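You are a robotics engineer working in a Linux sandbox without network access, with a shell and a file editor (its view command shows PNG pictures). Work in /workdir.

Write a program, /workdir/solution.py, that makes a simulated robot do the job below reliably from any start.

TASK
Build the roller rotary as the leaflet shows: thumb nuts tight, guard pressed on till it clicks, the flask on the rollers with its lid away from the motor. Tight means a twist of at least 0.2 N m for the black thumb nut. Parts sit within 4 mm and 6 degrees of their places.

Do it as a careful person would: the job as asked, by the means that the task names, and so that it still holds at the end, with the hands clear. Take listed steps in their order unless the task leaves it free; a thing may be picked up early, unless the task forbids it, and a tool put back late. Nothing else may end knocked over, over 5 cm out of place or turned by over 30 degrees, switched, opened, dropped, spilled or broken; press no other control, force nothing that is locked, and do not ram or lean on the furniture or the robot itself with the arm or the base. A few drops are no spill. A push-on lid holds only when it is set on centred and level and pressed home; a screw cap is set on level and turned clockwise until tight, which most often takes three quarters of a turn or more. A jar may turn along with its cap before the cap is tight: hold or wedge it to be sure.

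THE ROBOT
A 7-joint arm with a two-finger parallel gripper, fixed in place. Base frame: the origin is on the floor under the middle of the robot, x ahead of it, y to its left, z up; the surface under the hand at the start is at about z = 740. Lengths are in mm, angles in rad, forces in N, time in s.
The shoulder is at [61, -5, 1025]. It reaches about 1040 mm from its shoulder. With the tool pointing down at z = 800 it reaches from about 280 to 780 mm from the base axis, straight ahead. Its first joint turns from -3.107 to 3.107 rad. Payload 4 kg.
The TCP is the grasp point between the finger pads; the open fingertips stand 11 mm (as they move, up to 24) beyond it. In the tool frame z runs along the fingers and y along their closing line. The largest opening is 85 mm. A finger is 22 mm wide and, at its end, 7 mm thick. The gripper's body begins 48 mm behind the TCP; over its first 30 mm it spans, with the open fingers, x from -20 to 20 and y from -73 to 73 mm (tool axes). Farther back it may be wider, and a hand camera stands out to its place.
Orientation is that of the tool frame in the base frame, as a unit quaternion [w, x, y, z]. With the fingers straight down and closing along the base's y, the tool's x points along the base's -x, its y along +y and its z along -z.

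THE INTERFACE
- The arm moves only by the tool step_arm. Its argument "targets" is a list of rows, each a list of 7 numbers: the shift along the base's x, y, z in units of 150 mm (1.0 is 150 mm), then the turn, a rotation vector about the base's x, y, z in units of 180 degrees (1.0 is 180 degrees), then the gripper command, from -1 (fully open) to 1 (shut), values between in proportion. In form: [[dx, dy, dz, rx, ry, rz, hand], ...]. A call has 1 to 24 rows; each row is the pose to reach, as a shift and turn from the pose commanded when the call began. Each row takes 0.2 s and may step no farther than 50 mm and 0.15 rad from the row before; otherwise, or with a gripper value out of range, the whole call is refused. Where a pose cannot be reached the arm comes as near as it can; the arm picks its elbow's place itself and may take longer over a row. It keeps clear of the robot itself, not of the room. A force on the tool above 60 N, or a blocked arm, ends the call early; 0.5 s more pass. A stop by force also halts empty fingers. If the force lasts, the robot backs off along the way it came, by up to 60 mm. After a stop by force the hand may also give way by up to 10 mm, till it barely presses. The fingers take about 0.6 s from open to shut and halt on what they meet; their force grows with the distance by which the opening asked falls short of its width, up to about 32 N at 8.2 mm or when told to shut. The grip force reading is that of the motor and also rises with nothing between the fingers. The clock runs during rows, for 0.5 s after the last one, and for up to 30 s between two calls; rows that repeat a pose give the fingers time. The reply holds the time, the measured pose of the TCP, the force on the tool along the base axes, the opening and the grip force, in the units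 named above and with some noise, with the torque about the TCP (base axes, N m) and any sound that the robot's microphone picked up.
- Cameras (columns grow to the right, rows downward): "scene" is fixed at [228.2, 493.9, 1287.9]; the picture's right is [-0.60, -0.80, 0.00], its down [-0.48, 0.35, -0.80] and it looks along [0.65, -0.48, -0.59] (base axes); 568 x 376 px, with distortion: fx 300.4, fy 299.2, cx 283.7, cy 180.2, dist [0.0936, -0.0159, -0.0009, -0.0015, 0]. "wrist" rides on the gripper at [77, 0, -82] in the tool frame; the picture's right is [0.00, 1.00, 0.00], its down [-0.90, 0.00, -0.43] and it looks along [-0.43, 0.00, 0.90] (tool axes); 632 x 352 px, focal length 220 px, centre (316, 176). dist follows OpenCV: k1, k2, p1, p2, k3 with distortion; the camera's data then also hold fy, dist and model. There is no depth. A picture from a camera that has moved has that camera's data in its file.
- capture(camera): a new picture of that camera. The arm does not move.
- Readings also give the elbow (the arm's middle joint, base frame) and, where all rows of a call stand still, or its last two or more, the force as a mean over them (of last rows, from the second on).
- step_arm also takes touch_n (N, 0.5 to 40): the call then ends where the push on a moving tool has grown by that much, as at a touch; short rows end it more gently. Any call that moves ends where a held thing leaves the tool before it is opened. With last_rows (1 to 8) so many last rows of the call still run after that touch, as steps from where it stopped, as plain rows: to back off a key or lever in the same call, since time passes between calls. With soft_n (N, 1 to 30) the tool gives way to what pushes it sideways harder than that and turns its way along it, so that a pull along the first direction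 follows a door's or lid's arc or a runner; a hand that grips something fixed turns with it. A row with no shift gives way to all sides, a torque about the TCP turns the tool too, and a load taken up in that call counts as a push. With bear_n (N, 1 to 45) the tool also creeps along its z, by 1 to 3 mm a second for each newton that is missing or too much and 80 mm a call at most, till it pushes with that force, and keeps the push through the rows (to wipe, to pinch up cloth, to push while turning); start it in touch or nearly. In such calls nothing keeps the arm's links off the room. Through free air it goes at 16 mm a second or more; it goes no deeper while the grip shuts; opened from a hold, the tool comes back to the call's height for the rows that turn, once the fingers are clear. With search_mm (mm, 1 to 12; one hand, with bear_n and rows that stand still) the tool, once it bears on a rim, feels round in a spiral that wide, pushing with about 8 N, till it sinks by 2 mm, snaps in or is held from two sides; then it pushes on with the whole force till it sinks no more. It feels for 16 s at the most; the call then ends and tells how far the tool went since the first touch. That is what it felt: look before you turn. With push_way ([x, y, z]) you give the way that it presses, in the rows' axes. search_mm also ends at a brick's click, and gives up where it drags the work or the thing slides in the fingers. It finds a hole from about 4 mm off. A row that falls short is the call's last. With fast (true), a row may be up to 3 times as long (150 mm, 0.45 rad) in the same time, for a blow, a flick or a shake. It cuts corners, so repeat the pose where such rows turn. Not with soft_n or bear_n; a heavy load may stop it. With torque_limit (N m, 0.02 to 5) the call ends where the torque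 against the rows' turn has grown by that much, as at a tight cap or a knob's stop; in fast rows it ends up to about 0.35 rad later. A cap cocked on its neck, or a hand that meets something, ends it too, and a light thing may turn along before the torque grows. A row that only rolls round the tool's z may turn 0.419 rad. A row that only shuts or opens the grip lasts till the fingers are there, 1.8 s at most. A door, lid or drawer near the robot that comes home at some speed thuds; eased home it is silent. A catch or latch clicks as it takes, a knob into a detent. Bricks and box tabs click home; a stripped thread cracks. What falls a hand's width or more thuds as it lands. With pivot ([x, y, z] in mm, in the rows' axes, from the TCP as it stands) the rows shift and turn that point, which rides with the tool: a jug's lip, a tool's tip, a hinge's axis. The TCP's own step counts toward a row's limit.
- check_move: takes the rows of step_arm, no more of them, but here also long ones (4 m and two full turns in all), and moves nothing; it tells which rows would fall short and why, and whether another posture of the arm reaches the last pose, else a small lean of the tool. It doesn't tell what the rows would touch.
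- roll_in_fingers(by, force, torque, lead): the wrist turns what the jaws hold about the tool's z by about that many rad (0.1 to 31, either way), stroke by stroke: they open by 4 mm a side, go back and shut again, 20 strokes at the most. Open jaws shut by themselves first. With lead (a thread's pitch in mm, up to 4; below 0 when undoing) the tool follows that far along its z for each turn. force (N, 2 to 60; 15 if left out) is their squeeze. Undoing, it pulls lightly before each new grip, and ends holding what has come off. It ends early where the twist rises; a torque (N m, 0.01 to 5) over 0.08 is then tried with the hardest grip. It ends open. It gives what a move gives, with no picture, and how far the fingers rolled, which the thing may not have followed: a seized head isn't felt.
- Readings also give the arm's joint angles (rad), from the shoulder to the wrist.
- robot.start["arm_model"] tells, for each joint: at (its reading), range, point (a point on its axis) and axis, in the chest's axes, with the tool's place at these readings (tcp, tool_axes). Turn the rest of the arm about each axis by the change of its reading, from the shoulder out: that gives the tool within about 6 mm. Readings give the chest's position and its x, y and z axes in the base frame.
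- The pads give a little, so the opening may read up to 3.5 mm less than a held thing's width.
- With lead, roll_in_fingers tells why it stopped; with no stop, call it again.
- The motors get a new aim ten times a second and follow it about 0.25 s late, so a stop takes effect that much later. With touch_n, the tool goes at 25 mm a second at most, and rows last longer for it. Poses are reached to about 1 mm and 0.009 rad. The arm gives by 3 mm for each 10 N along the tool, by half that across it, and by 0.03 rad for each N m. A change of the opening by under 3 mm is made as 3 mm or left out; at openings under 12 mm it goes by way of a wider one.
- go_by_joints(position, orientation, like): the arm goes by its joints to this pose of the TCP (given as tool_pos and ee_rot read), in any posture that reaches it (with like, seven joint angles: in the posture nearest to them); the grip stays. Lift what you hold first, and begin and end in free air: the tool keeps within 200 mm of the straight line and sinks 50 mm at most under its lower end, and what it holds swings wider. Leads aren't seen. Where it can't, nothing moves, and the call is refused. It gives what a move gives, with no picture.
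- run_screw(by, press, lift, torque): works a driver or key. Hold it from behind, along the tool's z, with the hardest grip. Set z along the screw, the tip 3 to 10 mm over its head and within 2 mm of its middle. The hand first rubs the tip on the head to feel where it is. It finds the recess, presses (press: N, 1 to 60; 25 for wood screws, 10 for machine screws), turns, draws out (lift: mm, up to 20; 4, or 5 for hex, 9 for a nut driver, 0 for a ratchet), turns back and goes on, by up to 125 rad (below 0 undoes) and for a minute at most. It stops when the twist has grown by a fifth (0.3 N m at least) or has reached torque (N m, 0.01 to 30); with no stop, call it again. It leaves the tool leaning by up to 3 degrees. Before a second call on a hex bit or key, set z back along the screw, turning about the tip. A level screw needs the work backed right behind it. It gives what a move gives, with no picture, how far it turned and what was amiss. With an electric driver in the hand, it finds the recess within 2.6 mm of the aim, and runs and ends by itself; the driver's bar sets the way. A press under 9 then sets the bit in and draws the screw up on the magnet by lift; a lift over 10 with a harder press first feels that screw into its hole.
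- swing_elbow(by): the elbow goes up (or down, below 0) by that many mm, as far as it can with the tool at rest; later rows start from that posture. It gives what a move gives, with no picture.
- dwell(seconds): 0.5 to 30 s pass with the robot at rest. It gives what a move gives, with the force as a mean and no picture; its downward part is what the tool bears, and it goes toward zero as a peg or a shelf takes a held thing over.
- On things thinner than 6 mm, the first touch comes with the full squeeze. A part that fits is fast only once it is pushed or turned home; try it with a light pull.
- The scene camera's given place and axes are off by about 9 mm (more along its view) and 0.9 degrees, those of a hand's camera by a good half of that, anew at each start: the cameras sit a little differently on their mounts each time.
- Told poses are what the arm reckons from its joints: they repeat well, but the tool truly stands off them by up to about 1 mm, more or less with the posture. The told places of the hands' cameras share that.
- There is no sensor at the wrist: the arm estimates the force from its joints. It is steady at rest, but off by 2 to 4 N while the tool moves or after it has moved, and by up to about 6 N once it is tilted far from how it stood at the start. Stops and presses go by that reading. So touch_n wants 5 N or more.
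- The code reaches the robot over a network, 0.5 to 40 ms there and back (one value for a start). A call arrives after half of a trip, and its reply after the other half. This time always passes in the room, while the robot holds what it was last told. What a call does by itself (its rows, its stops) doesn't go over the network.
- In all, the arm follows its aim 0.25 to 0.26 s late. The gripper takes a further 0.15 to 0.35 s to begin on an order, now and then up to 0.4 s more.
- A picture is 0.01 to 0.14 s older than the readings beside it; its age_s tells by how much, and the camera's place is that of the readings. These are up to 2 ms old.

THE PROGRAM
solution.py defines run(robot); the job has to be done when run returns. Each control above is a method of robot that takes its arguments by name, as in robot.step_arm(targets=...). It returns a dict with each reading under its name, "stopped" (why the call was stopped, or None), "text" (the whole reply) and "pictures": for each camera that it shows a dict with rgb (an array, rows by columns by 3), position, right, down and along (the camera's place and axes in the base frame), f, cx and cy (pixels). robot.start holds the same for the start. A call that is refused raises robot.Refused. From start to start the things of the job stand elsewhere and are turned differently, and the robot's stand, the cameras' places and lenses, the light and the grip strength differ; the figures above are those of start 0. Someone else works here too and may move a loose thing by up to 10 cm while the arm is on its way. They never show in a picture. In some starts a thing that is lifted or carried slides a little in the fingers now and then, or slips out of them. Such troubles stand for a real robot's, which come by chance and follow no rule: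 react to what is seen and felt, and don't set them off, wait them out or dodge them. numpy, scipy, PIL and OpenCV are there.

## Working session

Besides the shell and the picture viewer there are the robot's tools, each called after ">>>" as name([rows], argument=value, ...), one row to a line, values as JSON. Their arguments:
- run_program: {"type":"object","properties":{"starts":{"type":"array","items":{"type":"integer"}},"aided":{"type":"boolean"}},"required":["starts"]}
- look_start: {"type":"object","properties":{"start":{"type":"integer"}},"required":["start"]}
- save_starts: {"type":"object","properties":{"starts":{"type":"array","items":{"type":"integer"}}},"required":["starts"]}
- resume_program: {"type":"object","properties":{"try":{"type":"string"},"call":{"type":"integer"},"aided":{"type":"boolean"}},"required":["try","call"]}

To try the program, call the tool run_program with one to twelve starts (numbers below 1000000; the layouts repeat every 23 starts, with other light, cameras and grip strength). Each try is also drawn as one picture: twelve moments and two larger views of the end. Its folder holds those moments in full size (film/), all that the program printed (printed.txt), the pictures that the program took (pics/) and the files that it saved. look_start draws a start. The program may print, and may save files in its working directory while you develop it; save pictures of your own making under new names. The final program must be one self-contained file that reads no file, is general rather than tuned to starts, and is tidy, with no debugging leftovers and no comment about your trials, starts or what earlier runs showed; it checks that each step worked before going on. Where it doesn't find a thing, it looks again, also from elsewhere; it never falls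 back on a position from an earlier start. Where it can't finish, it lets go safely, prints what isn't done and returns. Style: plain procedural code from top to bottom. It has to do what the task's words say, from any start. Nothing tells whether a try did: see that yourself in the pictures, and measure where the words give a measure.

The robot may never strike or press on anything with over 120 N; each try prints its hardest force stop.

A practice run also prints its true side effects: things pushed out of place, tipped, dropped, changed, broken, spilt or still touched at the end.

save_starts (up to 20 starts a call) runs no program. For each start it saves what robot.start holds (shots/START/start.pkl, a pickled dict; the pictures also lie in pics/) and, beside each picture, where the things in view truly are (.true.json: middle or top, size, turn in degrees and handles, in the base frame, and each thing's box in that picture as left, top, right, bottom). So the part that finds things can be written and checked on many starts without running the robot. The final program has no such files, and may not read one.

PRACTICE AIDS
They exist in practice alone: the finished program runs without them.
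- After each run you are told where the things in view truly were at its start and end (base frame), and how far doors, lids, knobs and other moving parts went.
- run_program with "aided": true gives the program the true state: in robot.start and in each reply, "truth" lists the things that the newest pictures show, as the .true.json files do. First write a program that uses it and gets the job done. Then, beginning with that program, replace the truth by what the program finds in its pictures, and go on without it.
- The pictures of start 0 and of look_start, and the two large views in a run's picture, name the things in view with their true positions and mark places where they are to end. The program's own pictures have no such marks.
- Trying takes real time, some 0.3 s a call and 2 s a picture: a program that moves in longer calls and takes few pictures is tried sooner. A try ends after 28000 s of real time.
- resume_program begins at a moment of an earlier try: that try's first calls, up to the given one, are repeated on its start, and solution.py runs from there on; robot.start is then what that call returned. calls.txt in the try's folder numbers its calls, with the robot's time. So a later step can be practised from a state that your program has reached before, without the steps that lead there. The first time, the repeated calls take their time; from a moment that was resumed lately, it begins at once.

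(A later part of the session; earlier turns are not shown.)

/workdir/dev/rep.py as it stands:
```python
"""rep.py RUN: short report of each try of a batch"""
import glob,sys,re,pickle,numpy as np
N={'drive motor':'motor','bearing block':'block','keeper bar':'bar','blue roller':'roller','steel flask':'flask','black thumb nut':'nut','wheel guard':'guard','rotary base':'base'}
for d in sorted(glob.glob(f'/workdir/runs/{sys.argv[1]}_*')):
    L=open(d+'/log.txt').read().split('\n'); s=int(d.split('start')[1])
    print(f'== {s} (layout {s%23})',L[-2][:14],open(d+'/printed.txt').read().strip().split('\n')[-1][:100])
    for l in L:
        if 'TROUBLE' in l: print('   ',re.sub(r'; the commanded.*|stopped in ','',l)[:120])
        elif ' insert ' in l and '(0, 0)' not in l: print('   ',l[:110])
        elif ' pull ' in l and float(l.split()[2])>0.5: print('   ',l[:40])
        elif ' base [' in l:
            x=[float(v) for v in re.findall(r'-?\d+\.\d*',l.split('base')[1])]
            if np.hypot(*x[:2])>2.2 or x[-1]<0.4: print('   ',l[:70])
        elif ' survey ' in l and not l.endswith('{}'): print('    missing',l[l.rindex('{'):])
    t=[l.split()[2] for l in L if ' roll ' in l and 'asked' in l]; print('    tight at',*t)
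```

>>> run_program(starts=[200,201,202,203,204,205,206,207,208,209,210,211])

```text
start 200: the program ran to its end; ended at 1347 s after 322 calls; force stops 0; side effects: none; picture: runs/029_start200/film.png
truly, at the start (base frame, mm): rotary base middle [608.0, 110.0, 780.0], turned -90.0 degrees; drive motor middle [718.0, -20.0, 761.0], turned -120.0 degrees; bearing block middle [544.0, -309.0, 765.0], turned 60.0 degrees; keeper bar middle [683.0, -168.0, 745.0], turned 146.0 degrees; bearing block middle [428.0, 9.0, 765.0], turned 61.0 degrees; keeper bar middle [401.0, -103.0, 745.0], turned 140.0 degrees; blue roller middle [545.0, 425.0, 765.0], turned -100.0 degrees; blue roller middle [606.0, 414.0, 765.0], turned -100.0 degrees; steel flask middle [448.0, 333.0, 767.0], turned 70.0 degrees; black thumb nut middle [717.0, 146.0, 750.0], turned -39.0 degrees; black thumb nut middle [550.0, -174.0, 750.0], turned 150.0 degrees; black thumb nut middle [502.0, 129.0, 750.0], turned 138.0 degrees; black thumb nut middle [504.0, -44.0, 750.0], turned 13.0 degrees; wheel guard middle [366.0, -227.0, 751.0], turned -173.0 degrees
truly, at the end (base frame, mm): rotary base middle [608.0, 110.0, 780.0], turned -90.0 degrees; drive motor middle [608.0, 207.0, 773.0], turned -90.0 degrees; bearing block middle [608.0, -7.0, 777.0], turned 180.0 degrees; keeper bar middle [608.0, 157.0, 807.0], turned 180.0 degrees; bearing block middle [608.0, 157.0, 777.0], turned 0.0 degrees; keeper bar middle [607.0, -7.0, 807.0], turned 180.0 degrees; blue roller middle [630.0, 85.0, 793.0], turned -90.0 degrees; blue roller middle [587.0, 84.0, 793.0], turned -90.0 degrees; steel flask middle [608.0, 74.0, 825.0], turned -90.0 degrees; black thumb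 nut middle [565.0, -7.0, 822.0], turned -74.0 degrees; black thumb nut middle [651.0, -7.0, 822.0], turned 140.0 degrees; black thumb nut middle [651.0, 157.0, 822.0], turned 115.0 degrees; black thumb nut middle [565.0, 157.0, 822.0], turned 11.0 degrees; wheel guard middle [608.0, 184.0, 785.0], turned -90.0 degrees; rotary leaflet middle [871.0, 100.0, 873.0], turned -89.0 degrees; roller rest middle [612.0, 412.0, 749.0], turned -100.0 degrees
truly, parts that move: brown gift box left lid wing turns from 90 (shut) to 0 (open) degrees: 0 at the start, 0 to 0 on the way, 0 at the end; brown gift box lid flap turns from 90 (shut) to 0 (open) degrees: 0 at the start, 0 to 0 on the way, 0 at the end
Trouble with a keeper bar on its studs: the bar is not where it was.
The rotary is built.

start 201: the program ran to its end; ended at 1329 s after 309 calls; force stops 0; side effects: none; picture: runs/029_start201/film.png
truly, at the start (base frame, mm): rotary base middle [648.0, 140.0, 780.0], turned 93.0 degrees; drive motor middle [539.0, -143.0, 761.0], turned -89.0 degrees; bearing block middle [632.0, -102.0, 765.0], turned -124.0 degrees; keeper bar middle [667.0, -209.0, 745.0], turned -1.0 degrees; bearing block middle [481.0, -346.0, 765.0], turned -170.0 degrees; keeper bar middle [621.0, -335.0, 745.0], turned -50.0 degrees; blue roller middle [583.0, 462.0, 765.0], turned -100.0 degrees; blue roller middle [644.0, 452.0, 765.0], turned -100.0 degrees; steel flask middle [775.0, 401.0, 770.0], turned 170.0 degrees; black thumb nut middle [363.0, 252.0, 750.0], turned 142.0 degrees; black thumb nut middle [527.0, 57.0, 750.0], turned 34.0 degrees; black thumb nut middle [474.0, 215.0, 750.0], turned 64.0 degrees; black thumb nut middle [491.0, 122.0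, 750.0], turned -84.0 degrees; wheel guard middle [399.0, -238.0, 751.0], turned -52.0 degrees
truly, at the end (base frame, mm): rotary base middle [648.0, 140.0, 780.0], turned 93.0 degrees; drive motor middle [654.0, 43.0, 773.0], turned 94.0 degrees; bearing block middle [651.0, 92.0, 777.0], turned -177.0 degrees; keeper bar middle [650.0, 92.0, 807.0], turned 3.0 degrees; bearing block middle [642.0, 256.0, 777.0], turned -177.0 degrees; keeper bar middle [642.0, 256.0, 807.0], turned 3.0 degrees; blue roller middle [626.0, 164.0, 793.0], turned 93.0 degrees; blue roller middle [668.0, 167.0, 793.0], turned 93.0 degrees; steel flask middle [647.0, 176.0, 825.0], turned 93.0 degrees; black thumb nut middle [599.0, 254.0, 822.0], turned 93.0 degrees; black thumb nut middle [608.0, 91.0, 822.0], turned 15.0 degrees; black thumb nut middle [694.0, 95.0, 822.0], turned 20.0 degrees; black thumb nut middle [685.0, 259.0, 822.0], turned -101.0 degrees; wheel guard middle [652.0, 66.0, 785.0], turned 93.0 degrees; rotary leaflet middle [864.0, 58.0, 873.0], turned -91.0 degrees; roller rest middle [649.0, 449.0, 749.0], turned -100.0 degrees
truly, parts that move: brown gift box left lid wing turns from 90 (shut) to 0 (open) degrees: 0 at the start, 0 to 0 on the way, 0 at the end; brown gift box lid flap turns from 90 (shut) to 0 (open) degrees: 0 at the start, 0 to 0 on the way, 0 at the end; brown gift box lid turns from 90 (shut) to 0 (open) degrees: 0 at the start, 0 to 0 on the way, 0 at the end
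The rotary is built.

start 202: the program ran to its end; ended at 1396 s after 312 calls; force stops 0; side effects: none; picture: runs/029_start202/film.png
truly, at the start (base frame, mm): rotary base middle [603.0, 45.0, 780.0], turned -95.0 degrees; drive motor middle [517.0, -184.0, 761.0], turned -97.0 degrees; bearing block middle [699.0, -141.0, 765.0], turned 165.0 degrees; keeper bar middle [623.0, -305.0, 745.0], turned 127.0 degrees; bearing block middle [699.0, -215.0, 765.0], turned -170.0 degrees; keeper bar middle [392.0, -123.0, 745.0], turned 116.0 degrees; blue roller middle [577.0, 394.0, 765.0], turned -94.0 degrees; blue roller middle [639.0, 389.0, 765.0], turned -94.0 degrees; steel flask middle [433.0, 300.0, 767.0], turned -52.0 degrees; black thumb nut middle [486.0, -50.0, 750.0], turned 40.0 degrees; black thumb nut middle [727.0, 48.0, 750.0], turned -100.0 degrees; black thumb nut middle [489.0, -102.0, 750.0], turned 10.0 degrees; black thumb nut middle [731.0, 131.0, 750.0], turned -43.0 degrees; wheel guard middle [419.0, -322.0, 751.0], turned -124.0 degrees; brown gift box lid flap middle [623.0, -520.0, 741.0], turned to 0.0 degrees (shut 90.0, open 0.0); brown gift box left lid wing middle [522.0, -609.0, 741.0], turned to 0.0 degrees (shut 90.0, open 0.0)
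truly, at the end (base frame, mm): rotary base middle [603.0, 45.0, 780.0], turned -95.0 degrees; drive motor middle [612.0, 141.0, 773.0], turned -95.0 degrees; bearing block middle [608.0, 92.0, 777.0], turned 175.0 degrees; keeper bar middle [593.0, -72.0, 807.0], turned 175.0 degrees; bearing block middle [593.0, -72.0, 777.0], turned 175.0 degrees; keeper bar middle [606.0, 91.0, 807.0], turned 175.0 degrees; blue roller middle [622.0, 18.0, 793.0], turned -95.0 degrees; blue roller middle [581.0, 20.0, 793.0], turned -95.0 degrees; steel flask middle [600.0, 9.0, 826.0], turned -95.0 degrees; black thumb nut middle [650.0, 88.0, 822.0], turned 31.0 degrees; black thumb nut middle [550.0, -68.0, 822.0], turned -141.0 degrees; black thumb nut middle [564.0, 95.0, 822.0], turned -49.0 degrees; black thumb nut middle [636.0, -76.0, 822.0], turned -104.0 degrees; wheel guard middle [610.0, 118.0, 785.0], turned -95.0 degrees; rotary leaflet middle [871.0, 81.0, 873.0], turned -90.0 degrees; roller rest middle [646.0, 387.0, 749.0], turned -94.0 degrees
truly, parts that move: brown gift box lid flap turns from 90 (shut) to 0 (open) degrees: 0 at the start, 0 to 0 on the way, 0 at the end; brown gift box left lid wing turns from 90 (shut) to 0 (open) degrees: 0 at the start, 0 to 0 on the way, 0 at the end
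The rotary is built.

start 203: the program ran to its end; ended at 1307 s after 311 calls; force stops 0; side effects: none; picture: runs/029_start203/film.png
truly, at the start (base frame, mm): rotary base middle [574.0, -22.0, 780.0], turned -84.0 degrees; drive motor middle [715.0, -110.0, 761.0], turned 102.0 degrees; bearing block middle [715.0, -433.0, 765.0], turned 60.0 degrees; keeper bar middle [538.0, -301.0, 745.0], turned 133.0 degrees; bearing block middle [400.0, -32.0, 765.0], turned 24.0 degrees; keeper bar middle [712.0, -274.0, 745.0], turned -79.0 degrees; blue roller middle [541.0, 252.0, 765.0], turned -90.0 degrees; blue roller middle [603.0, 252.0, 765.0], turned -90.0 degrees; steel flask middle [768.0, 300.0, 767.0], turned -17.0 degrees; black thumb nut middle [417.0, 224.0, 750.0], turned 6.0 degrees; black thumb nut middle [457.0, -113.0, 750.0], turned -107.0 degrees; black thumb nut middle [628.0, -227.0, 750.0], turned -152.0 degrees; black thumb nut middle [726.0, 19.0, 750.0], turned 24.0 degrees; wheel guard middle [541.0, -462.0, 751.0], turned -134.0 degrees
truly, at the end (base frame, mm): rotary base middle [574.0, -21.0, 780.0], turned -84.0 degrees; drive motor middle [565.0, 75.0, 773.0], turned -84.0 degrees; bearing block middle [585.0, -137.0, 777.0], turned -174.0 degrees; keeper bar middle [585.0, -138.0, 807.0], turned -174.0 degrees; bearing block middle [569.0, 25.0, 777.0], turned 6.0 degrees; keeper bar middle [569.0, 25.0, 807.0], turned 6.0 degrees; blue roller middle [598.0, -44.0, 793.0], turned -84.0 degrees; blue roller middle [556.0, -48.0, 793.0], turned -84.0 degrees; steel flask middle [578.0, -57.0, 826.0], turned -84.0 degrees; black thumb nut middle [628.0, -134.0, 822.0], turned -60.0 degrees; black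 thumb nut middle [612.0, 30.0, 822.0], turned -107.0 degrees; black thumb nut middle [526.0, 21.0, 822.0], turned -154.0 degrees; black thumb nut middle [543.0, -142.0, 822.0], turned -7.0 degrees; wheel guard middle [566.0, 52.0, 785.0], turned -84.0 degrees; rotary leaflet middle [881.0, -33.0, 873.0], turned -91.0 degrees; roller rest middle [608.0, 250.0, 749.0], turned -90.0 degrees
truly, parts that move: brown gift box lid flap turns from 90 (shut) to 0 (open) degrees: 0 at the start, 0 to 0 on the way, 0 at the end; brown gift box left lid wing turns from 90 (shut) to 0 (open) degrees: 0 at the start, 0 to 0 on the way, 0 at the end
The rotary is built.

start 204: the program ran to its end; ended at 1358 s after 326 calls; force stops 0; side effects: none; picture: runs/029_start204/film.png
truly, at the start (base frame, mm): rotary base middle [643.0, 139.0, 780.0], turned 86.0 degrees; drive motor middle [523.0, -332.0, 761.0], turned -52.0 degrees; bearing block middle [698.0, -159.0, 765.0], turned 5.0 degrees; keeper bar middle [644.0, -295.0, 745.0], turned 89.0 degrees; bearing block middle [564.0, -99.0, 765.0], turned 48.0 degrees; keeper bar middle [773.0, -4.0, 745.0], turned 105.0 degrees; blue roller middle [513.0, 336.0, 755.0], turned -94.0 degrees; blue roller middle [668.0, 437.0, 765.0], turned -69.0 degrees; steel flask middle [787.0, 567.0, 767.0], turned 101.0 degrees; black thumb nut middle [416.0, 156.0, 750.0], turned -150.0 degrees; black thumb nut middle [768.0, 184.0, 750.0], turned -14.0 degrees; black thumb nut middle [506.0, 172.0, 750.0], turned 118.0 degrees; black thumb nut middle [478.0, -5.0, 750.0], turned 45.0 degrees; wheel guard middle [381.0, -181.0, 751.0], turned -146.0 degrees
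truly, at the end (base frame, mm): rotary base middle [643.0, 139.0, 780.0], turned 86.0 degrees; drive motor middle [637.0, 42.0, 773.0], turned 86.0 degrees; bearing block middle [652.0, 255.0, 777.0], turned -4.0 degrees; keeper bar middle [651.0, 255.0, 807.0], turned 176.0 degrees; bearing block middle [640.0, 92.0, 777.0], turned -4.0 degrees; keeper bar middle [639.0, 92.0, 807.0], turned 176.0 degrees; blue roller middle [667.0, 162.0, 793.0], turned 86.0 degrees; blue roller middle [625.0, 164.0, 793.0], turned 86.0 degrees; steel flask middle [647.0, 174.0, 826.0], turned 86.0 degrees; black thumb nut middle [609.0, 258.0, 822.0], turned -178.0 degrees; black thumb nut middle [683.0, 89.0, 822.0], turned -39.0 degrees; black thumb nut middle [597.0, 95.0, 822.0], turned 92.0 degrees; black thumb nut middle [695.0, 252.0, 822.0], turned 52.0 degrees; wheel guard middle [638.0, 65.0, 785.0], turned 86.0 degrees; rotary leaflet middle [928.0, 200.0, 873.0], turned -91.0 degrees; roller rest middle [673.0, 437.0, 749.0], turned -69.0 degrees
truly, parts that move: brown gift box left lid wing turns from 90 (shut) to 0 (open) degrees: 0 at the start, 0 to 0 on the way, 0 at the end; brown gift box lid flap turns from 90 (shut) to 0 (open) degrees: 0 at the start, 0 to 0 on the way, 0 at the end; brown gift box lid turns from 90 (shut) to 0 (open) degrees: 0 at the start, 0 to 0 on the way, 0 at the end
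Trouble with a roller in its notches: the roller did not come up (stopped in row 6: the held thing left the tool; the commanded pose is now the measured one).
The rotary is built.

start 205: the program ran to its end; ended at 1413 s after 352 calls; force stops 0; side effects: none; picture: runs/029_start205/film.png
truly, at the start (base frame, mm): rotary base middle [676.0, 15.0, 780.0], turned -89.0 degrees; drive motor middle [490.0, -431.0, 761.0], turned -111.0 degrees; bearing block middle [510.0, -81.0, 765.0], turned -45.0 degrees; keeper bar middle [544.0, -226.0, 745.0], turned -44.0 degrees; bearing block middle [737.0, -206.0, 765.0], turned 149.0 degrees; keeper bar middle [702.0, -305.0, 745.0], turned -8.0 degrees; blue roller middle [565.0, 202.0, 755.0], turned 1.0 degrees; blue roller middle [785.0, 137.0, 755.0], turned 89.0 degrees; steel flask middle [620.0, 410.0, 767.0], turned -63.0 degrees; black thumb nut middle [535.0, 25.0, 750.0], turned 124.0 degrees; black thumb nut middle [460.0, 67.0, 750.0], turned 106.0 degrees; black thumb nut middle [526.0, -327.0, 750.0], turned 119.0 degrees; black thumb nut middle [765.0, -362.0, 750.0], turned 141.0 degrees; wheel guard middle [732.0, -444.0, 751.0], turned -91.0 degrees; roller rest middle [643.0, 317.0, 749.0], turned -74.0 degrees
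truly, at the end (base frame, mm): rotary base middle [676.0, 15.0, 780.0], turned -89.0 degrees; drive motor middle [675.0, 112.0, 773.0], turned -89.0 degrees; bearing block middle [676.0, 63.0, 777.0], turned 1.0 degrees; keeper bar middle [675.0, 62.0, 807.0], turned 1.0 degrees; bearing block middle [679.0, -101.0, 777.0], turned -179.0 degrees; keeper bar middle [678.0, -102.0, 807.0], turned 1.0 degrees; blue roller middle [698.0, -10.0, 793.0], turned -89.0 degrees; blue roller middle [656.0, -11.0, 793.0], turned -89.0 degrees; steel flask middle [677.0, -20.0, 826.0], turned -89.0 degrees; black thumb nut middle [632.0, 61.0, 822.0], turned 105.0 degrees; black thumb nut middle [718.0, 63.0, 822.0], turned 70.0 degrees; black thumb nut middle [635.0, -103.0, 822.0], turned 112.0 degrees; black thumb nut middle [721.0, -101.0, 822.0], turned 128.0 degrees; wheel guard middle [675.0, 89.0, 785.0], turned -89.0 degrees; rotary leaflet middle [933.0, 26.0, 873.0], turned -91.0 degrees; roller rest middle [643.0, 317.0, 749.0], turned -74.0 degrees
truly, parts that move: brown gift box left lid wing turns from 90 (shut) to 0 (open) degrees: 0 at the start, 0 to 0 on the way, 0 at the end; brown gift box lid flap turns from 90 (shut) to 0 (open) degrees: 0 at the start, 0 to 0 on the way, 0 at the end; brown gift box lid turns from 90 (shut) to 0 (open) degrees: 0 at the start, 0 to 0 on the way, 0 at the end
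Trouble with a thumb nut tight: the nut is not where it was.
The rotary is built.

start 206: the program ran to its end; ended at 1343 s after 314 calls; force stops 0; side effects: none; picture: runs/029_start206/film.png
truly, at the start (base frame, mm): rotary base middle [630.0, 137.0, 780.0], turned 92.0 degrees; drive motor middle [555.0, -64.0, 761.0], turned 135.0 degrees; bearing block middle [411.0, 153.0, 765.0], turned 101.0 degrees; keeper bar middle [335.0, -189.0, 745.0], turned -115.0 degrees; bearing block middle [601.0, -140.0, 765.0], turned 10.0 degrees; keeper bar middle [711.0, -264.0, 745.0], turned -14.0 degrees; blue roller middle [414.0, 354.0, 755.0], turned -73.0 degrees; blue roller middle [672.0, 437.0, 765.0], turned -102.0 degrees; steel flask middle [799.0, 419.0, 769.0], turned -4.0 degrees; black thumb nut middle [481.0, 162.0, 750.0], turned -178.0 degrees; black thumb nut middle [527.0, 118.0, 750.0], turned -151.0 degrees; black thumb nut middle [655.0, -72.0, 750.0], turned -51.0 degrees; black thumb nut middle [453.0, -117.0, 750.0], turned -49.0 degrees; wheel guard middle [581.0, -266.0, 751.0], turned 93.0 degrees; roller rest middle [677.0, 435.0, 749.0], turned -102.0 degrees
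truly, at the end (base frame, mm): rotary base middle [630.0, 137.0, 780.0], turned 92.0 degrees; drive motor middle [634.0, 41.0, 773.0], turned 92.0 degrees; bearing block middle [625.0, 253.0, 777.0], turned 2.0 degrees; keeper bar middle [625.0, 254.0, 807.0], turned 2.0 degrees; bearing block middle [631.0, 90.0, 777.0], turned 2.0 degrees; keeper bar middle [631.0, 90.0, 807.0], turned 2.0 degrees; blue roller middle [608.0, 160.0, 793.0], turned 92.0 degrees; blue roller middle [650.0, 162.0, 793.0], turned 92.0 degrees; steel flask middle [629.0, 171.0, 826.0], turned 92.0 degrees; black thumb nut middle [668.0, 256.0, 822.0], turned 160.0 degrees; black thumb nut middle [675.0, 92.0, 822.0], turned 177.0 degrees; black thumb nut middle [589.0, 88.0, 822.0], turned -70.0 degrees; black thumb nut middle [582.0, 252.0, 822.0], turned -42.0 degrees; wheel guard middle [633.0, 63.0, 785.0], turned 92.0 degrees; rotary leaflet middle [852.0, 97.0, 873.0], turned -87.0 degrees; roller rest middle [677.0, 435.0, 749.0], turned -102.0 degrees
truly, parts that move: brown gift box left lid wing turns from 90 (shut) to 0 (open) degrees: 0 at the start, 0 to 0 on the way, 0 at the end; brown gift box lid flap turns from 90 (shut) to 0 (open) degrees: 0 at the start, 0 to 0 on the way, 0 at the end
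The rotary is built.

start 207: the program ran to its end; ended at 1335 s after 331 calls; force stops 0; side effects: none; picture: runs/029_start207/film.png
truly, at the start (base frame, mm): rotary base middle [619.0, 123.0, 780.0], turned -93.0 degrees; drive motor middle [613.0, -324.0, 761.0], turned -94.0 degrees; bearing block middle [436.0, 124.0, 765.0], turned -175.0 degrees; keeper bar middle [482.0, -165.0, 745.0], turned 124.0 degrees; bearing block middle [366.0, -236.0, 765.0], turned -155.0 degrees; keeper bar middle [735.0, -75.0, 745.0], turned -93.0 degrees; blue roller middle [629.0, 408.0, 765.0], turned -90.0 degrees; blue roller middle [691.0, 408.0, 765.0], turned -90.0 degrees; steel flask middle [875.0, 396.0, 767.0], turned -127.0 degrees; black thumb nut middle [723.0, 163.0, 750.0], turned 65.0 degrees; black thumb nut middle [356.0, -55.0, 750.0], turned 136.0 degrees; black thumb nut middle [432.0, -9.0, 750.0], turned -34.0 degrees; black thumb nut middle [490.0, 193.0, 750.0], turned -140.0 degrees; wheel guard middle [642.0, -171.0, 751.0], turned 76.0 degrees
truly, at the end (base frame, mm): rotary base middle [619.0, 123.0, 780.0], turned -93.0 degrees; drive motor middle [625.0, 219.0, 773.0], turned -94.0 degrees; bearing block middle [622.0, 170.0, 777.0], turned 176.0 degrees; keeper bar middle [612.0, 6.0, 807.0], turned 176.0 degrees; bearing block middle [612.0, 6.0, 777.0], turned 176.0 degrees; keeper bar middle [621.0, 170.0, 807.0], turned -4.0 degrees; blue roller middle [597.0, 99.0, 793.0], turned -93.0 degrees; blue roller middle [639.0, 97.0, 793.0], turned -94.0 degrees; steel flask middle [617.0, 88.0, 826.0], turned -94.0 degrees; black thumb nut middle [570.0, 9.0, 822.0], turned 18.0 degrees; black thumb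 nut middle [655.0, 4.0, 822.0], turned 123.0 degrees; black thumb nut middle [579.0, 172.0, 822.0], turned -46.0 degrees; black thumb nut middle [665.0, 167.0, 822.0], turned 179.0 degrees; wheel guard middle [624.0, 197.0, 785.0], turned -93.0 degrees; rotary leaflet middle [866.0, 104.0, 873.0], turned -90.0 degrees; roller rest middle [697.0, 406.0, 749.0], turned -90.0 degrees
truly, parts that move: brown gift box left lid wing turns from 90 (shut) to 0 (open) degrees: 0 at the start, 0 to 0 on the way, 0 at the end; brown gift box lid flap turns from 90 (shut) to 0 (open) degrees: 0 at the start, 0 to 0 on the way, 0 at the end
Trouble with a roller in its notches: the fingers can't get at the roller.
Trouble with the flask on the rollers: the flask is not seen in its seat.
The rotary is built.

start 208: the program ran to its end; ended at 1227 s after 308 calls; force stops 0; side effects: none; picture: runs/029_start208/film.png
truly, at the start (base frame, mm): rotary base middle [618.0, 106.0, 780.0], turned -77.0 degrees; drive motor middle [352.0, 1.0, 761.0], turned 167.0 degrees; bearing block middle [624.0, -228.0, 765.0], turned 57.0 degrees; keeper bar middle [510.0, -126.0, 745.0], turned -155.0 degrees; bearing block middle [369.0, -189.0, 765.0], turned 99.0 degrees; keeper bar middle [454.0, 19.0, 745.0], turned -34.0 degrees; blue roller middle [529.0, 453.0, 765.0], turned -92.0 degrees; blue roller middle [591.0, 450.0, 765.0], turned -92.0 degrees; steel flask middle [773.0, 437.0, 767.0], turned 21.0 degrees; black thumb nut middle [449.0, 380.0, 750.0], turned 20.0 degrees; black thumb nut middle [385.0, 96.0, 750.0], turned -24.0 degrees; black thumb nut middle [471.0, 159.0, 750.0], turned -102.0 degrees; black thumb nut middle [464.0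, 226.0, 750.0], turned -6.0 degrees; wheel guard middle [471.0, -319.0, 751.0], turned 178.0 degrees; roller rest middle [596.0, 449.0, 749.0], turned -92.0 degrees
truly, at the end (base frame, mm): rotary base middle [618.0, 106.0, 780.0], turned -77.0 degrees; drive motor middle [597.0, 200.0, 773.0], turned -77.0 degrees; bearing block middle [608.0, 152.0, 777.0], turned 13.0 degrees; keeper bar middle [644.0, -8.0, 807.0], turned -167.0 degrees; bearing block middle [645.0, -7.0, 777.0], turned -167.0 degrees; keeper bar middle [607.0, 152.0, 807.0], turned 13.0 degrees; blue roller middle [645.0, 86.0, 793.0], turned -77.0 degrees; blue roller middle [604.0, 77.0, 793.0], turned -77.0 degrees; steel flask middle [627.0, 72.0, 826.0], turned -77.0 degrees; black thumb nut middle [686.0, 2.0, 822.0], turned -51.0 degrees; black thumb nut middle [602.0, -18.0, 822.0], turned -63.0 degrees; black thumb nut middle [566.0, 142.0, 822.0], turned -127.0 degrees; black thumb nut middle [650.0, 161.0, 822.0], turned -48.0 degrees; wheel guard middle [602.0, 178.0, 785.0], turned -77.0 degrees; rotary leaflet middle [856.0, 79.0, 873.0], turned -84.0 degrees; roller rest middle [597.0, 448.0, 749.0], turned -92.0 degrees
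truly, parts that move: brown gift box lid flap turns from 90 (shut) to 0 (open) degrees: 0 at the start, 0 to 0 on the way, 0 at the end; brown gift box left lid wing turns from 90 (shut) to 0 (open) degrees: 0 at the start, 0 to 0 on the way, 0 at the end
The rotary is built.

start 209: the program ran to its end; ended at 1256 s after 309 calls; force stops 0; side effects: none; picture: runs/029_start209/film.png
truly, at the start (base frame, mm): rotary base middle [658.0, -40.0, 780.0], turned -90.0 degrees; drive motor middle [682.0, -228.0, 761.0], turned 168.0 degrees; bearing block middle [448.0, -58.0, 765.0], turned -158.0 degrees; keeper bar middle [730.0, -314.0, 745.0], turned 175.0 degrees; bearing block middle [587.0, -477.0, 765.0], turned 17.0 degrees; keeper bar middle [611.0, -411.0, 745.0], turned -179.0 degrees; blue roller middle [570.0, 278.0, 755.0], turned -73.0 degrees; blue roller middle [761.0, 275.0, 765.0], turned -86.0 degrees; steel flask middle [463.0, 50.0, 767.0], turned 82.0 degrees; black thumb nut middle [781.0, -5.0, 750.0], turned -143.0 degrees; black thumb nut middle [449.0, -139.0, 750.0], turned 66.0 degrees; black thumb nut middle [574.0, 135.0, 750.0], turned -23.0 degrees; black thumb nut middle [595.0, -299.0, 750.0], turned -74.0 degrees; wheel guard middle [478.0, -236.0, 751.0], turned 89.0 degrees
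truly, at the end (base frame, mm): rotary base middle [658.0, -40.0, 780.0], turned -90.0 degrees; drive motor middle [658.0, 57.0, 773.0], turned -90.0 degrees; bearing block middle [659.0, 7.0, 777.0], turned 180.0 degrees; keeper bar middle [659.0, 7.0, 807.0], turned 180.0 degrees; bearing block middle [659.0, -157.0, 777.0], turned 0.0 degrees; keeper bar middle [657.0, -157.0, 807.0], turned -180.0 degrees; blue roller middle [679.0, -65.0, 793.0], turned -90.0 degrees; blue roller middle [638.0, -66.0, 793.0], turned -90.0 degrees; steel flask middle [659.0, -76.0, 826.0], turned -90.0 degrees; black thumb nut middle [615.0, -157.0, 822.0], turned -178.0 degrees; black thumb nut middle [701.0, -157.0, 822.0], turned 45.0 degrees; black thumb nut middle [701.0, 7.0, 822.0], turned -60.0 degrees; black thumb nut middle [615.0, 7.0, 822.0], turned -65.0 degrees; wheel guard middle [658.0, 34.0, 785.0], turned -90.0 degrees; rotary leaflet middle [929.0, -77.0, 873.0], turned -90.0 degrees; roller rest middle [767.0, 274.0, 749.0], turned -86.0 degrees
truly, parts that move: brown gift box lid flap turns from 90 (shut) to 0 (open) degrees: 0 at the start, 0 to 0 on the way, 0 at the end; brown gift box left lid wing turns from 90 (shut) to 0 (open) degrees: 0 at the start, 0 to 0 on the way, 0 at the end
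The rotary is built.

start 210: the program ran to its end; ended at 1389 s after 321 calls; force stops 0; side effects: none; picture: runs/029_start210/film.png
truly, at the start (base frame, mm): rotary base middle [625.0, 46.0, 780.0], turned -92.0 degrees; drive motor middle [419.0, 0.0, 761.0], turned 5.0 degrees; bearing block middle [515.0, 103.0, 765.0], turned -101.0 degrees; keeper bar middle [523.0, -108.0, 745.0], turned -100.0 degrees; bearing block middle [665.0, -336.0, 765.0], turned 72.0 degrees; keeper bar middle [667.0, -213.0, 745.0], turned 152.0 degrees; blue roller middle [526.0, 423.0, 765.0], turned -108.0 degrees; blue roller middle [585.0, 404.0, 765.0], turned -108.0 degrees; steel flask middle [706.0, 351.0, 767.0], turned 70.0 degrees; black thumb nut middle [727.0, 99.0, 750.0], turned -14.0 degrees; black thumb nut middle [512.0, -3.0, 750.0], turned -41.0 degrees; black thumb nut middle [498.0, 228.0, 750.0], turned -117.0 degrees; black thumb nut middle [446.0, -140.0, 750.0], turned -153.0 degrees; wheel guard middle [419.0, -319.0, 751.0], turned 160.0 degrees; roller rest middle [590.0, 401.0, 749.0], turned -108.0 degrees
truly, at the end (base frame, mm): rotary base middle [625.0, 46.0, 780.0], turned -92.0 degrees; drive motor middle [629.0, 143.0, 773.0], turned -92.0 degrees; bearing block middle [627.0, 93.0, 777.0], turned 178.0 degrees; keeper bar middle [626.0, 93.0, 807.0], turned -2.0 degrees; bearing block middle [621.0, -71.0, 777.0], turned 178.0 degrees; keeper bar middle [621.0, -71.0, 807.0], turned 177.0 degrees; blue roller middle [646.0, 20.0, 793.0], turned -92.0 degrees; blue roller middle [604.0, 22.0, 793.0], turned -92.0 degrees; steel flask middle [625.0, 10.0, 826.0], turned -92.0 degrees; black thumb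 nut middle [670.0, 91.0, 822.0], turned -37.0 degrees; black thumb nut middle [584.0, 94.0, 822.0], turned -48.0 degrees; black thumb nut middle [578.0, -70.0, 822.0], turned -173.0 degrees; black thumb nut middle [664.0, -73.0, 822.0], turned -161.0 degrees; wheel guard middle [628.0, 120.0, 785.0], turned -92.0 degrees; rotary leaflet middle [881.0, 75.0, 873.0], turned -91.0 degrees; roller rest middle [589.0, 401.0, 749.0], turned -108.0 degrees
truly, parts that move: brown gift box lid flap turns from 90 (shut) to 0 (open) degrees: 0 at the start, 0 to 0 on the way, 0 at the end; brown gift box left lid wing turns from 90 (shut) to 0 (open) degrees: 0 at the start, 0 to 0 on the way, 0 at the end
The rotary is built.

start 211: the program ran to its end; ended at 1427 s after 428 calls; force stops 0; side effects: none; picture: runs/029_start211/film.png
truly, at the start (base frame, mm): rotary base middle [707.0, 165.0, 780.0], turned -104.0 degrees; drive motor middle [537.0, -256.0, 761.0], turned -110.0 degrees; bearing block middle [405.0, -142.0, 765.0], turned 142.0 degrees; keeper bar middle [604.0, -102.0, 745.0], turned -70.0 degrees; bearing block middle [514.0, 94.0, 765.0], turned -59.0 degrees; keeper bar middle [695.0, -224.0, 745.0], turned -91.0 degrees; blue roller middle [640.0, 505.0, 765.0], turned -99.0 degrees; blue roller middle [383.0, 294.0, 755.0], turned -89.0 degrees; steel flask middle [863.0, 476.0, 767.0], turned 151.0 degrees; black thumb nut middle [578.0, 243.0, 750.0], turned 101.0 degrees; black thumb nut middle [478.0, 301.0, 750.0], turned -74.0 degrees; black thumb nut middle [733.0, 353.0, 750.0], turned -118.0 degrees; black thumb nut middle [781.0, -34.0, 750.0], turned 47.0 degrees; wheel guard middle [388.0, 88.0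, 751.0], turned 91.0 degrees
truly, at the end (base frame, mm): rotary base middle [708.0, 165.0, 780.0], turned -104.0 degrees; drive motor middle [732.0, 259.0, 773.0], turned -104.0 degrees; bearing block middle [679.0, 52.0, 777.0], turned 166.0 degrees; keeper bar middle [719.0, 210.0, 807.0], turned -14.0 degrees; bearing block middle [719.0, 211.0, 777.0], turned 166.0 degrees; keeper bar middle [678.0, 51.0, 807.0], turned -14.0 degrees; blue roller middle [722.0, 135.0, 793.0], turned -104.0 degrees; blue roller middle [682.0, 145.0, 793.0], turned -104.0 degrees; steel flask middle [699.0, 129.0, 826.0], turned -104.0 degrees; black thumb nut middle [761.0, 200.0, 822.0], turned 63.0 degrees; black thumb nut middle [721.0, 41.0, 822.0], turned -129.0 degrees; black thumb nut middle [637.0, 62.0, 822.0], turned 174.0 degrees; black thumb nut middle [677.0, 221.0, 822.0], turned 89.0 degrees; wheel guard middle [726.0, 236.0, 785.0], turned -104.0 degrees; rotary leaflet middle [922.0, 139.0, 873.0], turned -93.0 degrees; roller rest middle [707.0, 493.0, 749.0], turned -99.0 degrees
truly, parts that move: brown gift box lid flap turns from 90 (shut) to 0 (open) degrees: 0 at the start, 0 to 0 on the way, 0 at the end; brown gift box lid turns from 90 (shut) to 0 (open) degrees: 0 at the start, 0 to 0 on the way, 0 at the end; brown gift box left lid wing turns from 90 (shut) to 0 (open) degrees: 0 at the start, 0 to 0 on the way, 0 at the end; brown gift box left back ear turns from 90 (shut) to 0 (open) degrees: 0 at the start, 0 to 0 on the way, 0 at the end
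Trouble with the motor in its pocket: the motor did not come up (stopped in row 5: the held thing left the tool; the commanded pose is now the measured one).
Trouble with a bearing block on its studs: the block did not come up (stopped in row 6: the held thing left the tool; the commanded pose is now the measured one).
Trouble with a bearing block on its studs: the block did not come up (stopped in row 6: the held thing left the tool; the commanded pose is now the measured one).
Trouble with a bearing block on its studs: the arm was stopped on its way (stopped in row 5: the held thing left the tool; the commanded pose is now the measured one).
The rotary is built.
```

```bash
cd /workdir && python dev/rep.py 029
```

```text
== 200 (layout 16) [1347|2390] se The rotary is built.
    [186|226] TROUBLE the bar is not where it was
    tight at 37.34 38.23 37.88 43.89 37.52 37.53 40.15 45.06
== 201 (layout 17) [1329|2383] se The rotary is built.
    [107|181] base [ 2.17 -0.4  -0.96] -0.25 0.73
    tight at 38.14 38.53 38.04 44.83 37.53 38.44 37.86 44.48
== 202 (layout 18) [1396|2577] se The rotary is built.
    tight at 37.34 37.36 38.25 40.74 51.29 54.25 39.05 42.05
== 203 (layout 19) [1306|2503] se The rotary is built.
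    tight at 37.52 43.14 37.66 37.67 37.52 37.53 44.13 47.27
== 204 (layout 20) [1358|2391] se The rotary is built.
    [170|230] TROUBLE the roller did not come up (row 6: the held thing left the tool
    tight at 37.88 43.68 42.14 43.05 37.71 37.74 41.84 46.92
== 205 (layout 21) [1413|2498] se The rotary is built.
    [714|1163] TROUBLE the nut is not where it was
    tight at 38.06 39.66 38.14 44.83 37.88 43.13 37.71 37.74
== 206 (layout 22) [1343|2692] se The rotary is built.
    tight at 37.71 37.73 47.48 47.85 37.71 46.66 41.36 42.37
== 207 (layout 0) [1335|2386] se The rotary is built.
    [129|191] base [-0.92  2.36 -1.01] -0.18 0.73
    [157|219] TROUBLE the fingers can't get at the roller
    [1314|2375] TROUBLE the flask is not seen in its seat
    tight at 40.97 40.99 37.87 37.88 37.34 44.48 37.88 37.90
== 208 (layout 1) [1226|2147] se The rotary is built.
    tight at 38.01 39.12 37.87 37.88 37.34 37.36 37.88 38.88
== 209 (layout 2) [1256|2333] se The rotary is built.
    tight at 37.83 40.81 37.87 40.87 39.26 39.28 37.71 37.73
== 210 (layout 3) [1389|2390] se The rotary is built.
    tight at 37.33 38.34 38.06 40.68 38.79 53.64 38.49 41.16
== 211 (layout 4) [1427|2338] se The rotary is built.
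    [81|142] TROUBLE the motor did not come up (row 5: the held thing left the tool
    [131|179] TROUBLE the block did not come up (row 6: the held thing left the tool
    [158|195] TROUBLE the block did not come up (row 6: the held thing left the tool
    [218|242] TROUBLE the arm was stopped on its way (row 5: the held thing left the tool
    tight at 37.71 37.73 37.97 37.99 37.88 37.92 37.71 37.73
```

View /workdir/runs/029_start207/film.png

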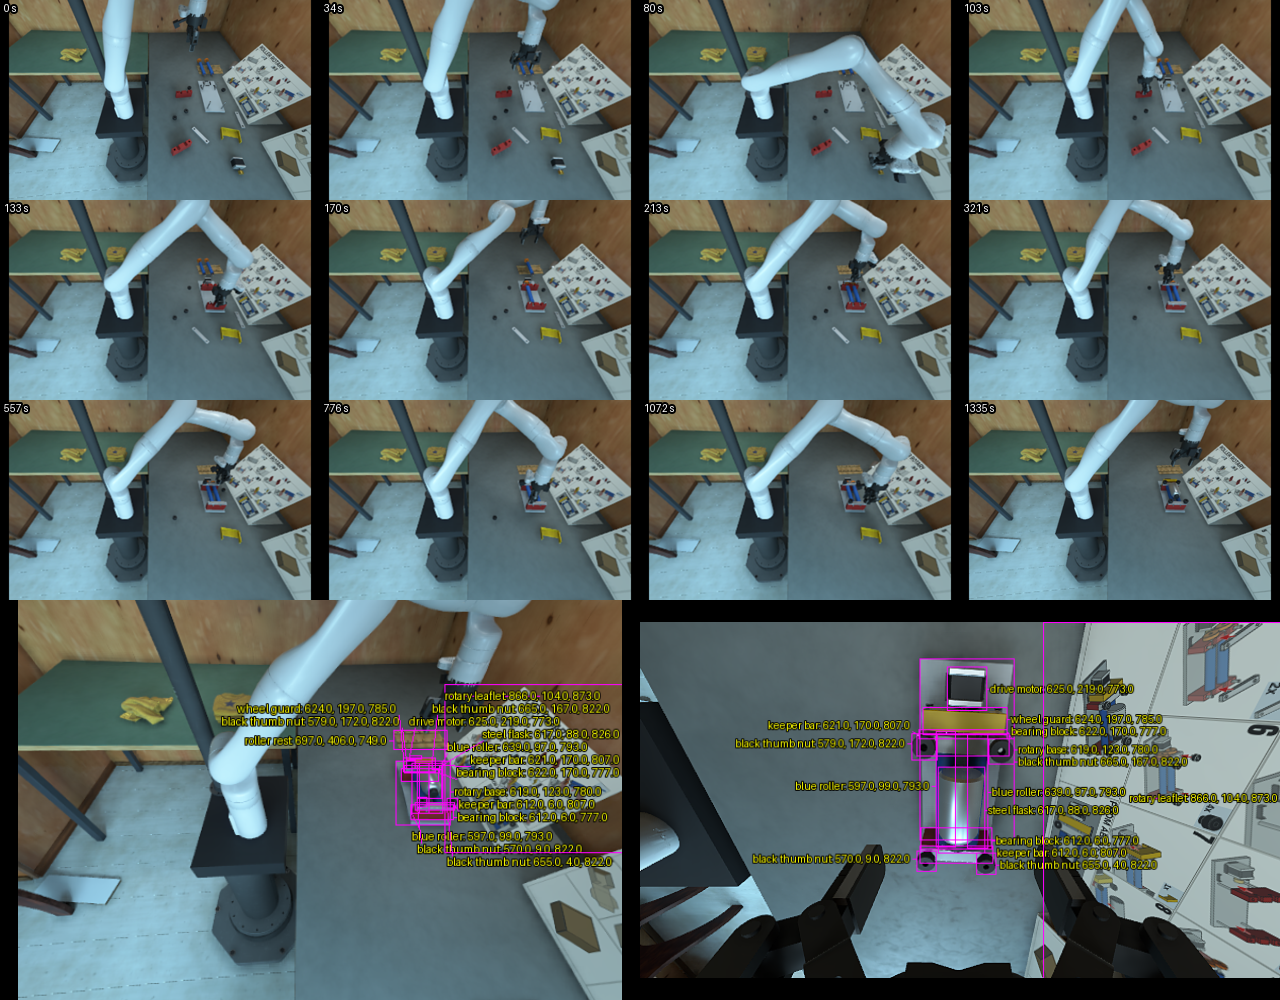

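```bash
cd /workdir && grep -n -B14 -A14 "TROUBLE" runs/029_start207/log.txt | cut -c1-230
```

```text
144-[148|208] send 6 {} [-0.7   0.06 -0.37] [-0.43  4.28 -4.47] F[-1, 0, -2] w24.1 j[0.6, 1.2, -0.3, 0.5, 0.2, 1.5, 0.9]  
145-[148|208] travel 25 0 0
146-[151|211] send 11 {} [ 0.05 -0.73 -0.27] [ 0.08  2.83 -6.36] F[-1, 1, -1] w24.1 j[0.0, 0.8, -0.3, 1.4, 0.2, 1.0, 1.2]  
147-[151|211] view 28 call 84
148-[151|211] held 0.88 [-0.48  0.23  1.66] [-0.    1.56 -0.15]
149-[151|211] base [1.19 0.1  0.39] 0.05 0.77
150-[152|212] send 2 {} [-0.84  0.02 -0.65] [-4.98  3.13 -1.88] F[-2, 1, -3] w24.1 j[0.0, 0.8, -0.3, 1.4, 0.2, 1.0, 1.2]  
151-[153|214] send 3 {'touch_n': 12} [ 0.06 -0.48  1.05] [ 6.23 -0.04 -1.88] F[-3, 0, 1] w24.1 j[0.0, 0.8, -0.3, 1.5, 0.3, 0.9, 1.1]  
152-[153|214] insert roller (0, 0) short -0.95 [ 0.06 -0.48] 
153-[156|217] send 3 {} [ 0.16 -0.48  1.05] [ 4.87  1.42 -3.34] F[-3, 0, 0] w44.0 j[0.0, 0.8, -0.3, 1.4, 0.2, 0.9, 1.1]  
154-[157|217] send 5 {} [-0.12 -0.28 -0.05] [ 6.24 -0.04 -3.34] F[-2, 0, 0] w44.0 j[-0.0, 0.7, -0.3, 1.4, 0.2, 1.0, 1.2]  
155-[157|218] view 29 call 89
156-[157|218] base [-0.57 -0.32 -0.56] -0.03 0.78
157-[157|218] seated roller [-1.54  0.39  0.16] 0.28 0.78 
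158:[157|219] TROUBLE the fingers can't get at the roller
159-[160|221] send 4 {} [ 0.2  -0.42  0.05] [ 6.24 -0.04 -3.34] F[-1, 0, 0] w44.0 j[-0.0, 0.7, -0.3, 1.3, 0.2, 1.2, 1.2]  
160-[162|222] send 3 {} [ 0.3  -0.32  0.35] [ 6.24 -0.04 -3.34] F[-2, 0, 0] w85.1 j[-0.0, 0.7, -0.3, 1.3, 0.2, 1.2, 1.2]  
161-[162|222] travel 0 0 0
162-[165|223] send 11 {} [-0.16  0.08 -0.2 ] [ 0.   -2.83 -2.83] F[0, 1, 1] w85.1 j[0.6, 1.1, -0.3, 0.2, 0.3, 1.8, 0.9]  
163-[165|223] view 30 call 93
164-[165|223] travel 0 0 0
165-[170|226] send 24 {} [ 0.15 -0.55 -0.6 ] [-2.82 -0.18 -6.82] F[-1, 1, 0] w85.1 j[0.6, 1.1, -0.1, 0.2, 0.1, 1.8, -2.1]  
166-[171|227] send 2 {} [ 0.   -0.53 -0.3 ] [-2.83  0.   -5.66] F[-1, -1, -1] w85.1 j[0.6, 1.1, -0.1, 0.2, 0.1, 1.9, -2.2]  
167-[171|227] view 31 call 96
168-[171|227] stock [('nut', [723.0, 163.0, 740.0]), ('nut', [490.0, 192.0, 740.0]), ('nut', [432.0, -9.0, 740.0]), ('nut', [355.0, -55.0, 740.0]), ('guard', [634.0, -203.0, 751.0]), ('bar', [482.0, -166.0, 745.0]), ('bar', [734.0
169-[171|227] route roller [691.48 407.47 764.72] direct [array([-90.  ,   0.74,  -5.  ]), array([-93.33,   0.  ,  -0.  ])] 31 31
170-[173|228] send 3 {} [ 0.   -0.53  0.1 ] [-2.83  0.   -2.83] F[-2, -1, -1] w30.8 j[0.6, 1.1, -0.1, 0.2, 0.1, 1.9, -2.2]  
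171-[173|228] travel 0 0 0
172-[178|230] send 24 {} [-0.41  0.09 -0.1 ] [ 4.79 -2.38  1.27] F[-2, 0, 1] w30.8 j[0.6, 1.1, -0.2, 0.2, 0.2, 1.7, 0.8]  
--
504-[1300|2357] travel 50 0 1
505-[1305|2363] send 24 {} [-0.21 -1.25  0.77] [ 0.76 -0.36 -2.03] F[-3, 0, -2] w54.0 j[-0.4, 0.8, -0.5, 1.3, -0.0, 1.1, 1.5]  
506-[1306|2364] send 2 {} [-0.21 -0.45  0.07] [ 2.36 -1.56 -3.7 ] F[-2, 1, -2] w54.0 j[-0.4, 0.8, -0.5, 1.4, 0.0, 1.0, 1.5]  
507-[1308|2367] view 70 call 312
508-[1308|2367] held 0.91 [ 2.05  0.62 -0.1 ] [-0.19 -2.33  0.56]
509-[1308|2367] base [ 1.11  0.19 -0.47] 0.17 0.63
510-[1310|2368] send 2 {} [-0.4  -0.18 -0.13] [ 2.7  -1.42 -8.33] F[-2, 0, -2] w54.0 j[-0.2, 0.8, -0.1, 1.4, -0.3, 1.0, 1.8]  
511-[1311|2371] send 3 {'touch_n': 12} [-0.3  -0.48  1.97] [ 2.7  -1.42 -8.33] F[-1, 0, 2] w54.0 j[-0.2, 0.8, -0.1, 1.4, -0.3, 1.0, 1.8]  
512-[1311|2371] insert flask (0, 0) short -0.03 [-0.3  -0.48] 
513-[1312|2373] send 3 {} [-0.8  -0.38 -0.43] [ 2.66 -2.92  0.02] F[-1, -1, -1] w73.9 j[-0.2, 0.8, -0.1, 1.4, -0.3, 1.0, 1.8]  
514-[1314|2374] send 5 {} [-0.7  -0.41 -0.28] [ 2.66 -2.92  0.02] F[-1, 1, -1] w73.9 j[-0.2, 0.7, -0.1, 1.4, -0.3, 1.1, 1.8]  
515-[1314|2375] view 71 call 317
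516-[1314|2375] base [ 0.1  -0.   -0.96] -0.05 0.94
517-[1314|2375] seated flask [-0.86  0.11  3.72] 0.75 0.80 
518:[1314|2375] TROUBLE the flask is not seen in its seat
519-[1316|2375] send 4 {} [-0.63 -0.96 -0.1 ] [ 1.38  1.79 -2.02] F[-2, 0, -1] w73.9 j[-0.2, 0.7, -0.1, 1.2, -0.3, 1.3, 1.8]  
520-[1317|2376] send 3 {} [-0.73 -0.06 -0.2 ] [ 1.38  1.79 -2.02] F[-2, 0, -1] w84.8 j[-0.2, 0.7, -0.1, 1.2, -0.3, 1.3, 1.8]  
521-[1317|2376] travel 0 0 0
522-[1319|2377] send 7 {} [-0.54 -0.36 -0.2 ] [ 1.41 -1.41 -1.41] F[-1, 0, 0] w84.8 j[0.2, 0.7, 0.0, 1.1, -0.0, 1.4, 1.4]  
523-[1319|2377] view 72 call 321
524-[1319|2377] travel 0 0 0
525-[1324|2380] send 24 {} [-0.74  0.44 -0.6 ] [-4.15 -1.68  0.32] F[-2, -1, 0] w84.8 j[0.5, 0.7, 0.7, 1.1, -0.4, 1.4, -1.3]  
526-[1325|2380] send 2 {} [-0.64  0.14 -0.9 ] [-4.24 -1.41  0.  ] F[-1, 1, -1] w84.8 j[0.5, 0.7, 0.7, 1.1, -0.4, 1.4, -1.4]  
527-[1327|2381] view 73 call 325
528-[1327|2381] base [-0.11 -0.33 -0.9 ] 0.03 0.84
529-[1327|2381] seated flask [-0.11 -0.11  1.76] 0.32 0.81 
530-[1327|2381] stock [('rest', [697.0, 405.0, 740.0])] {}
531-[1328|2382] send 3 {} [-0.54  0.04 -0.7 ] [-2.83  0.    0.  ] F[-2, 1, 0] w84.8 j[0.3, 0.7, 0.4, 1.1, -0.3, 1.4, -1.5]  
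532-[1328|2382] travel 0 0 0
```

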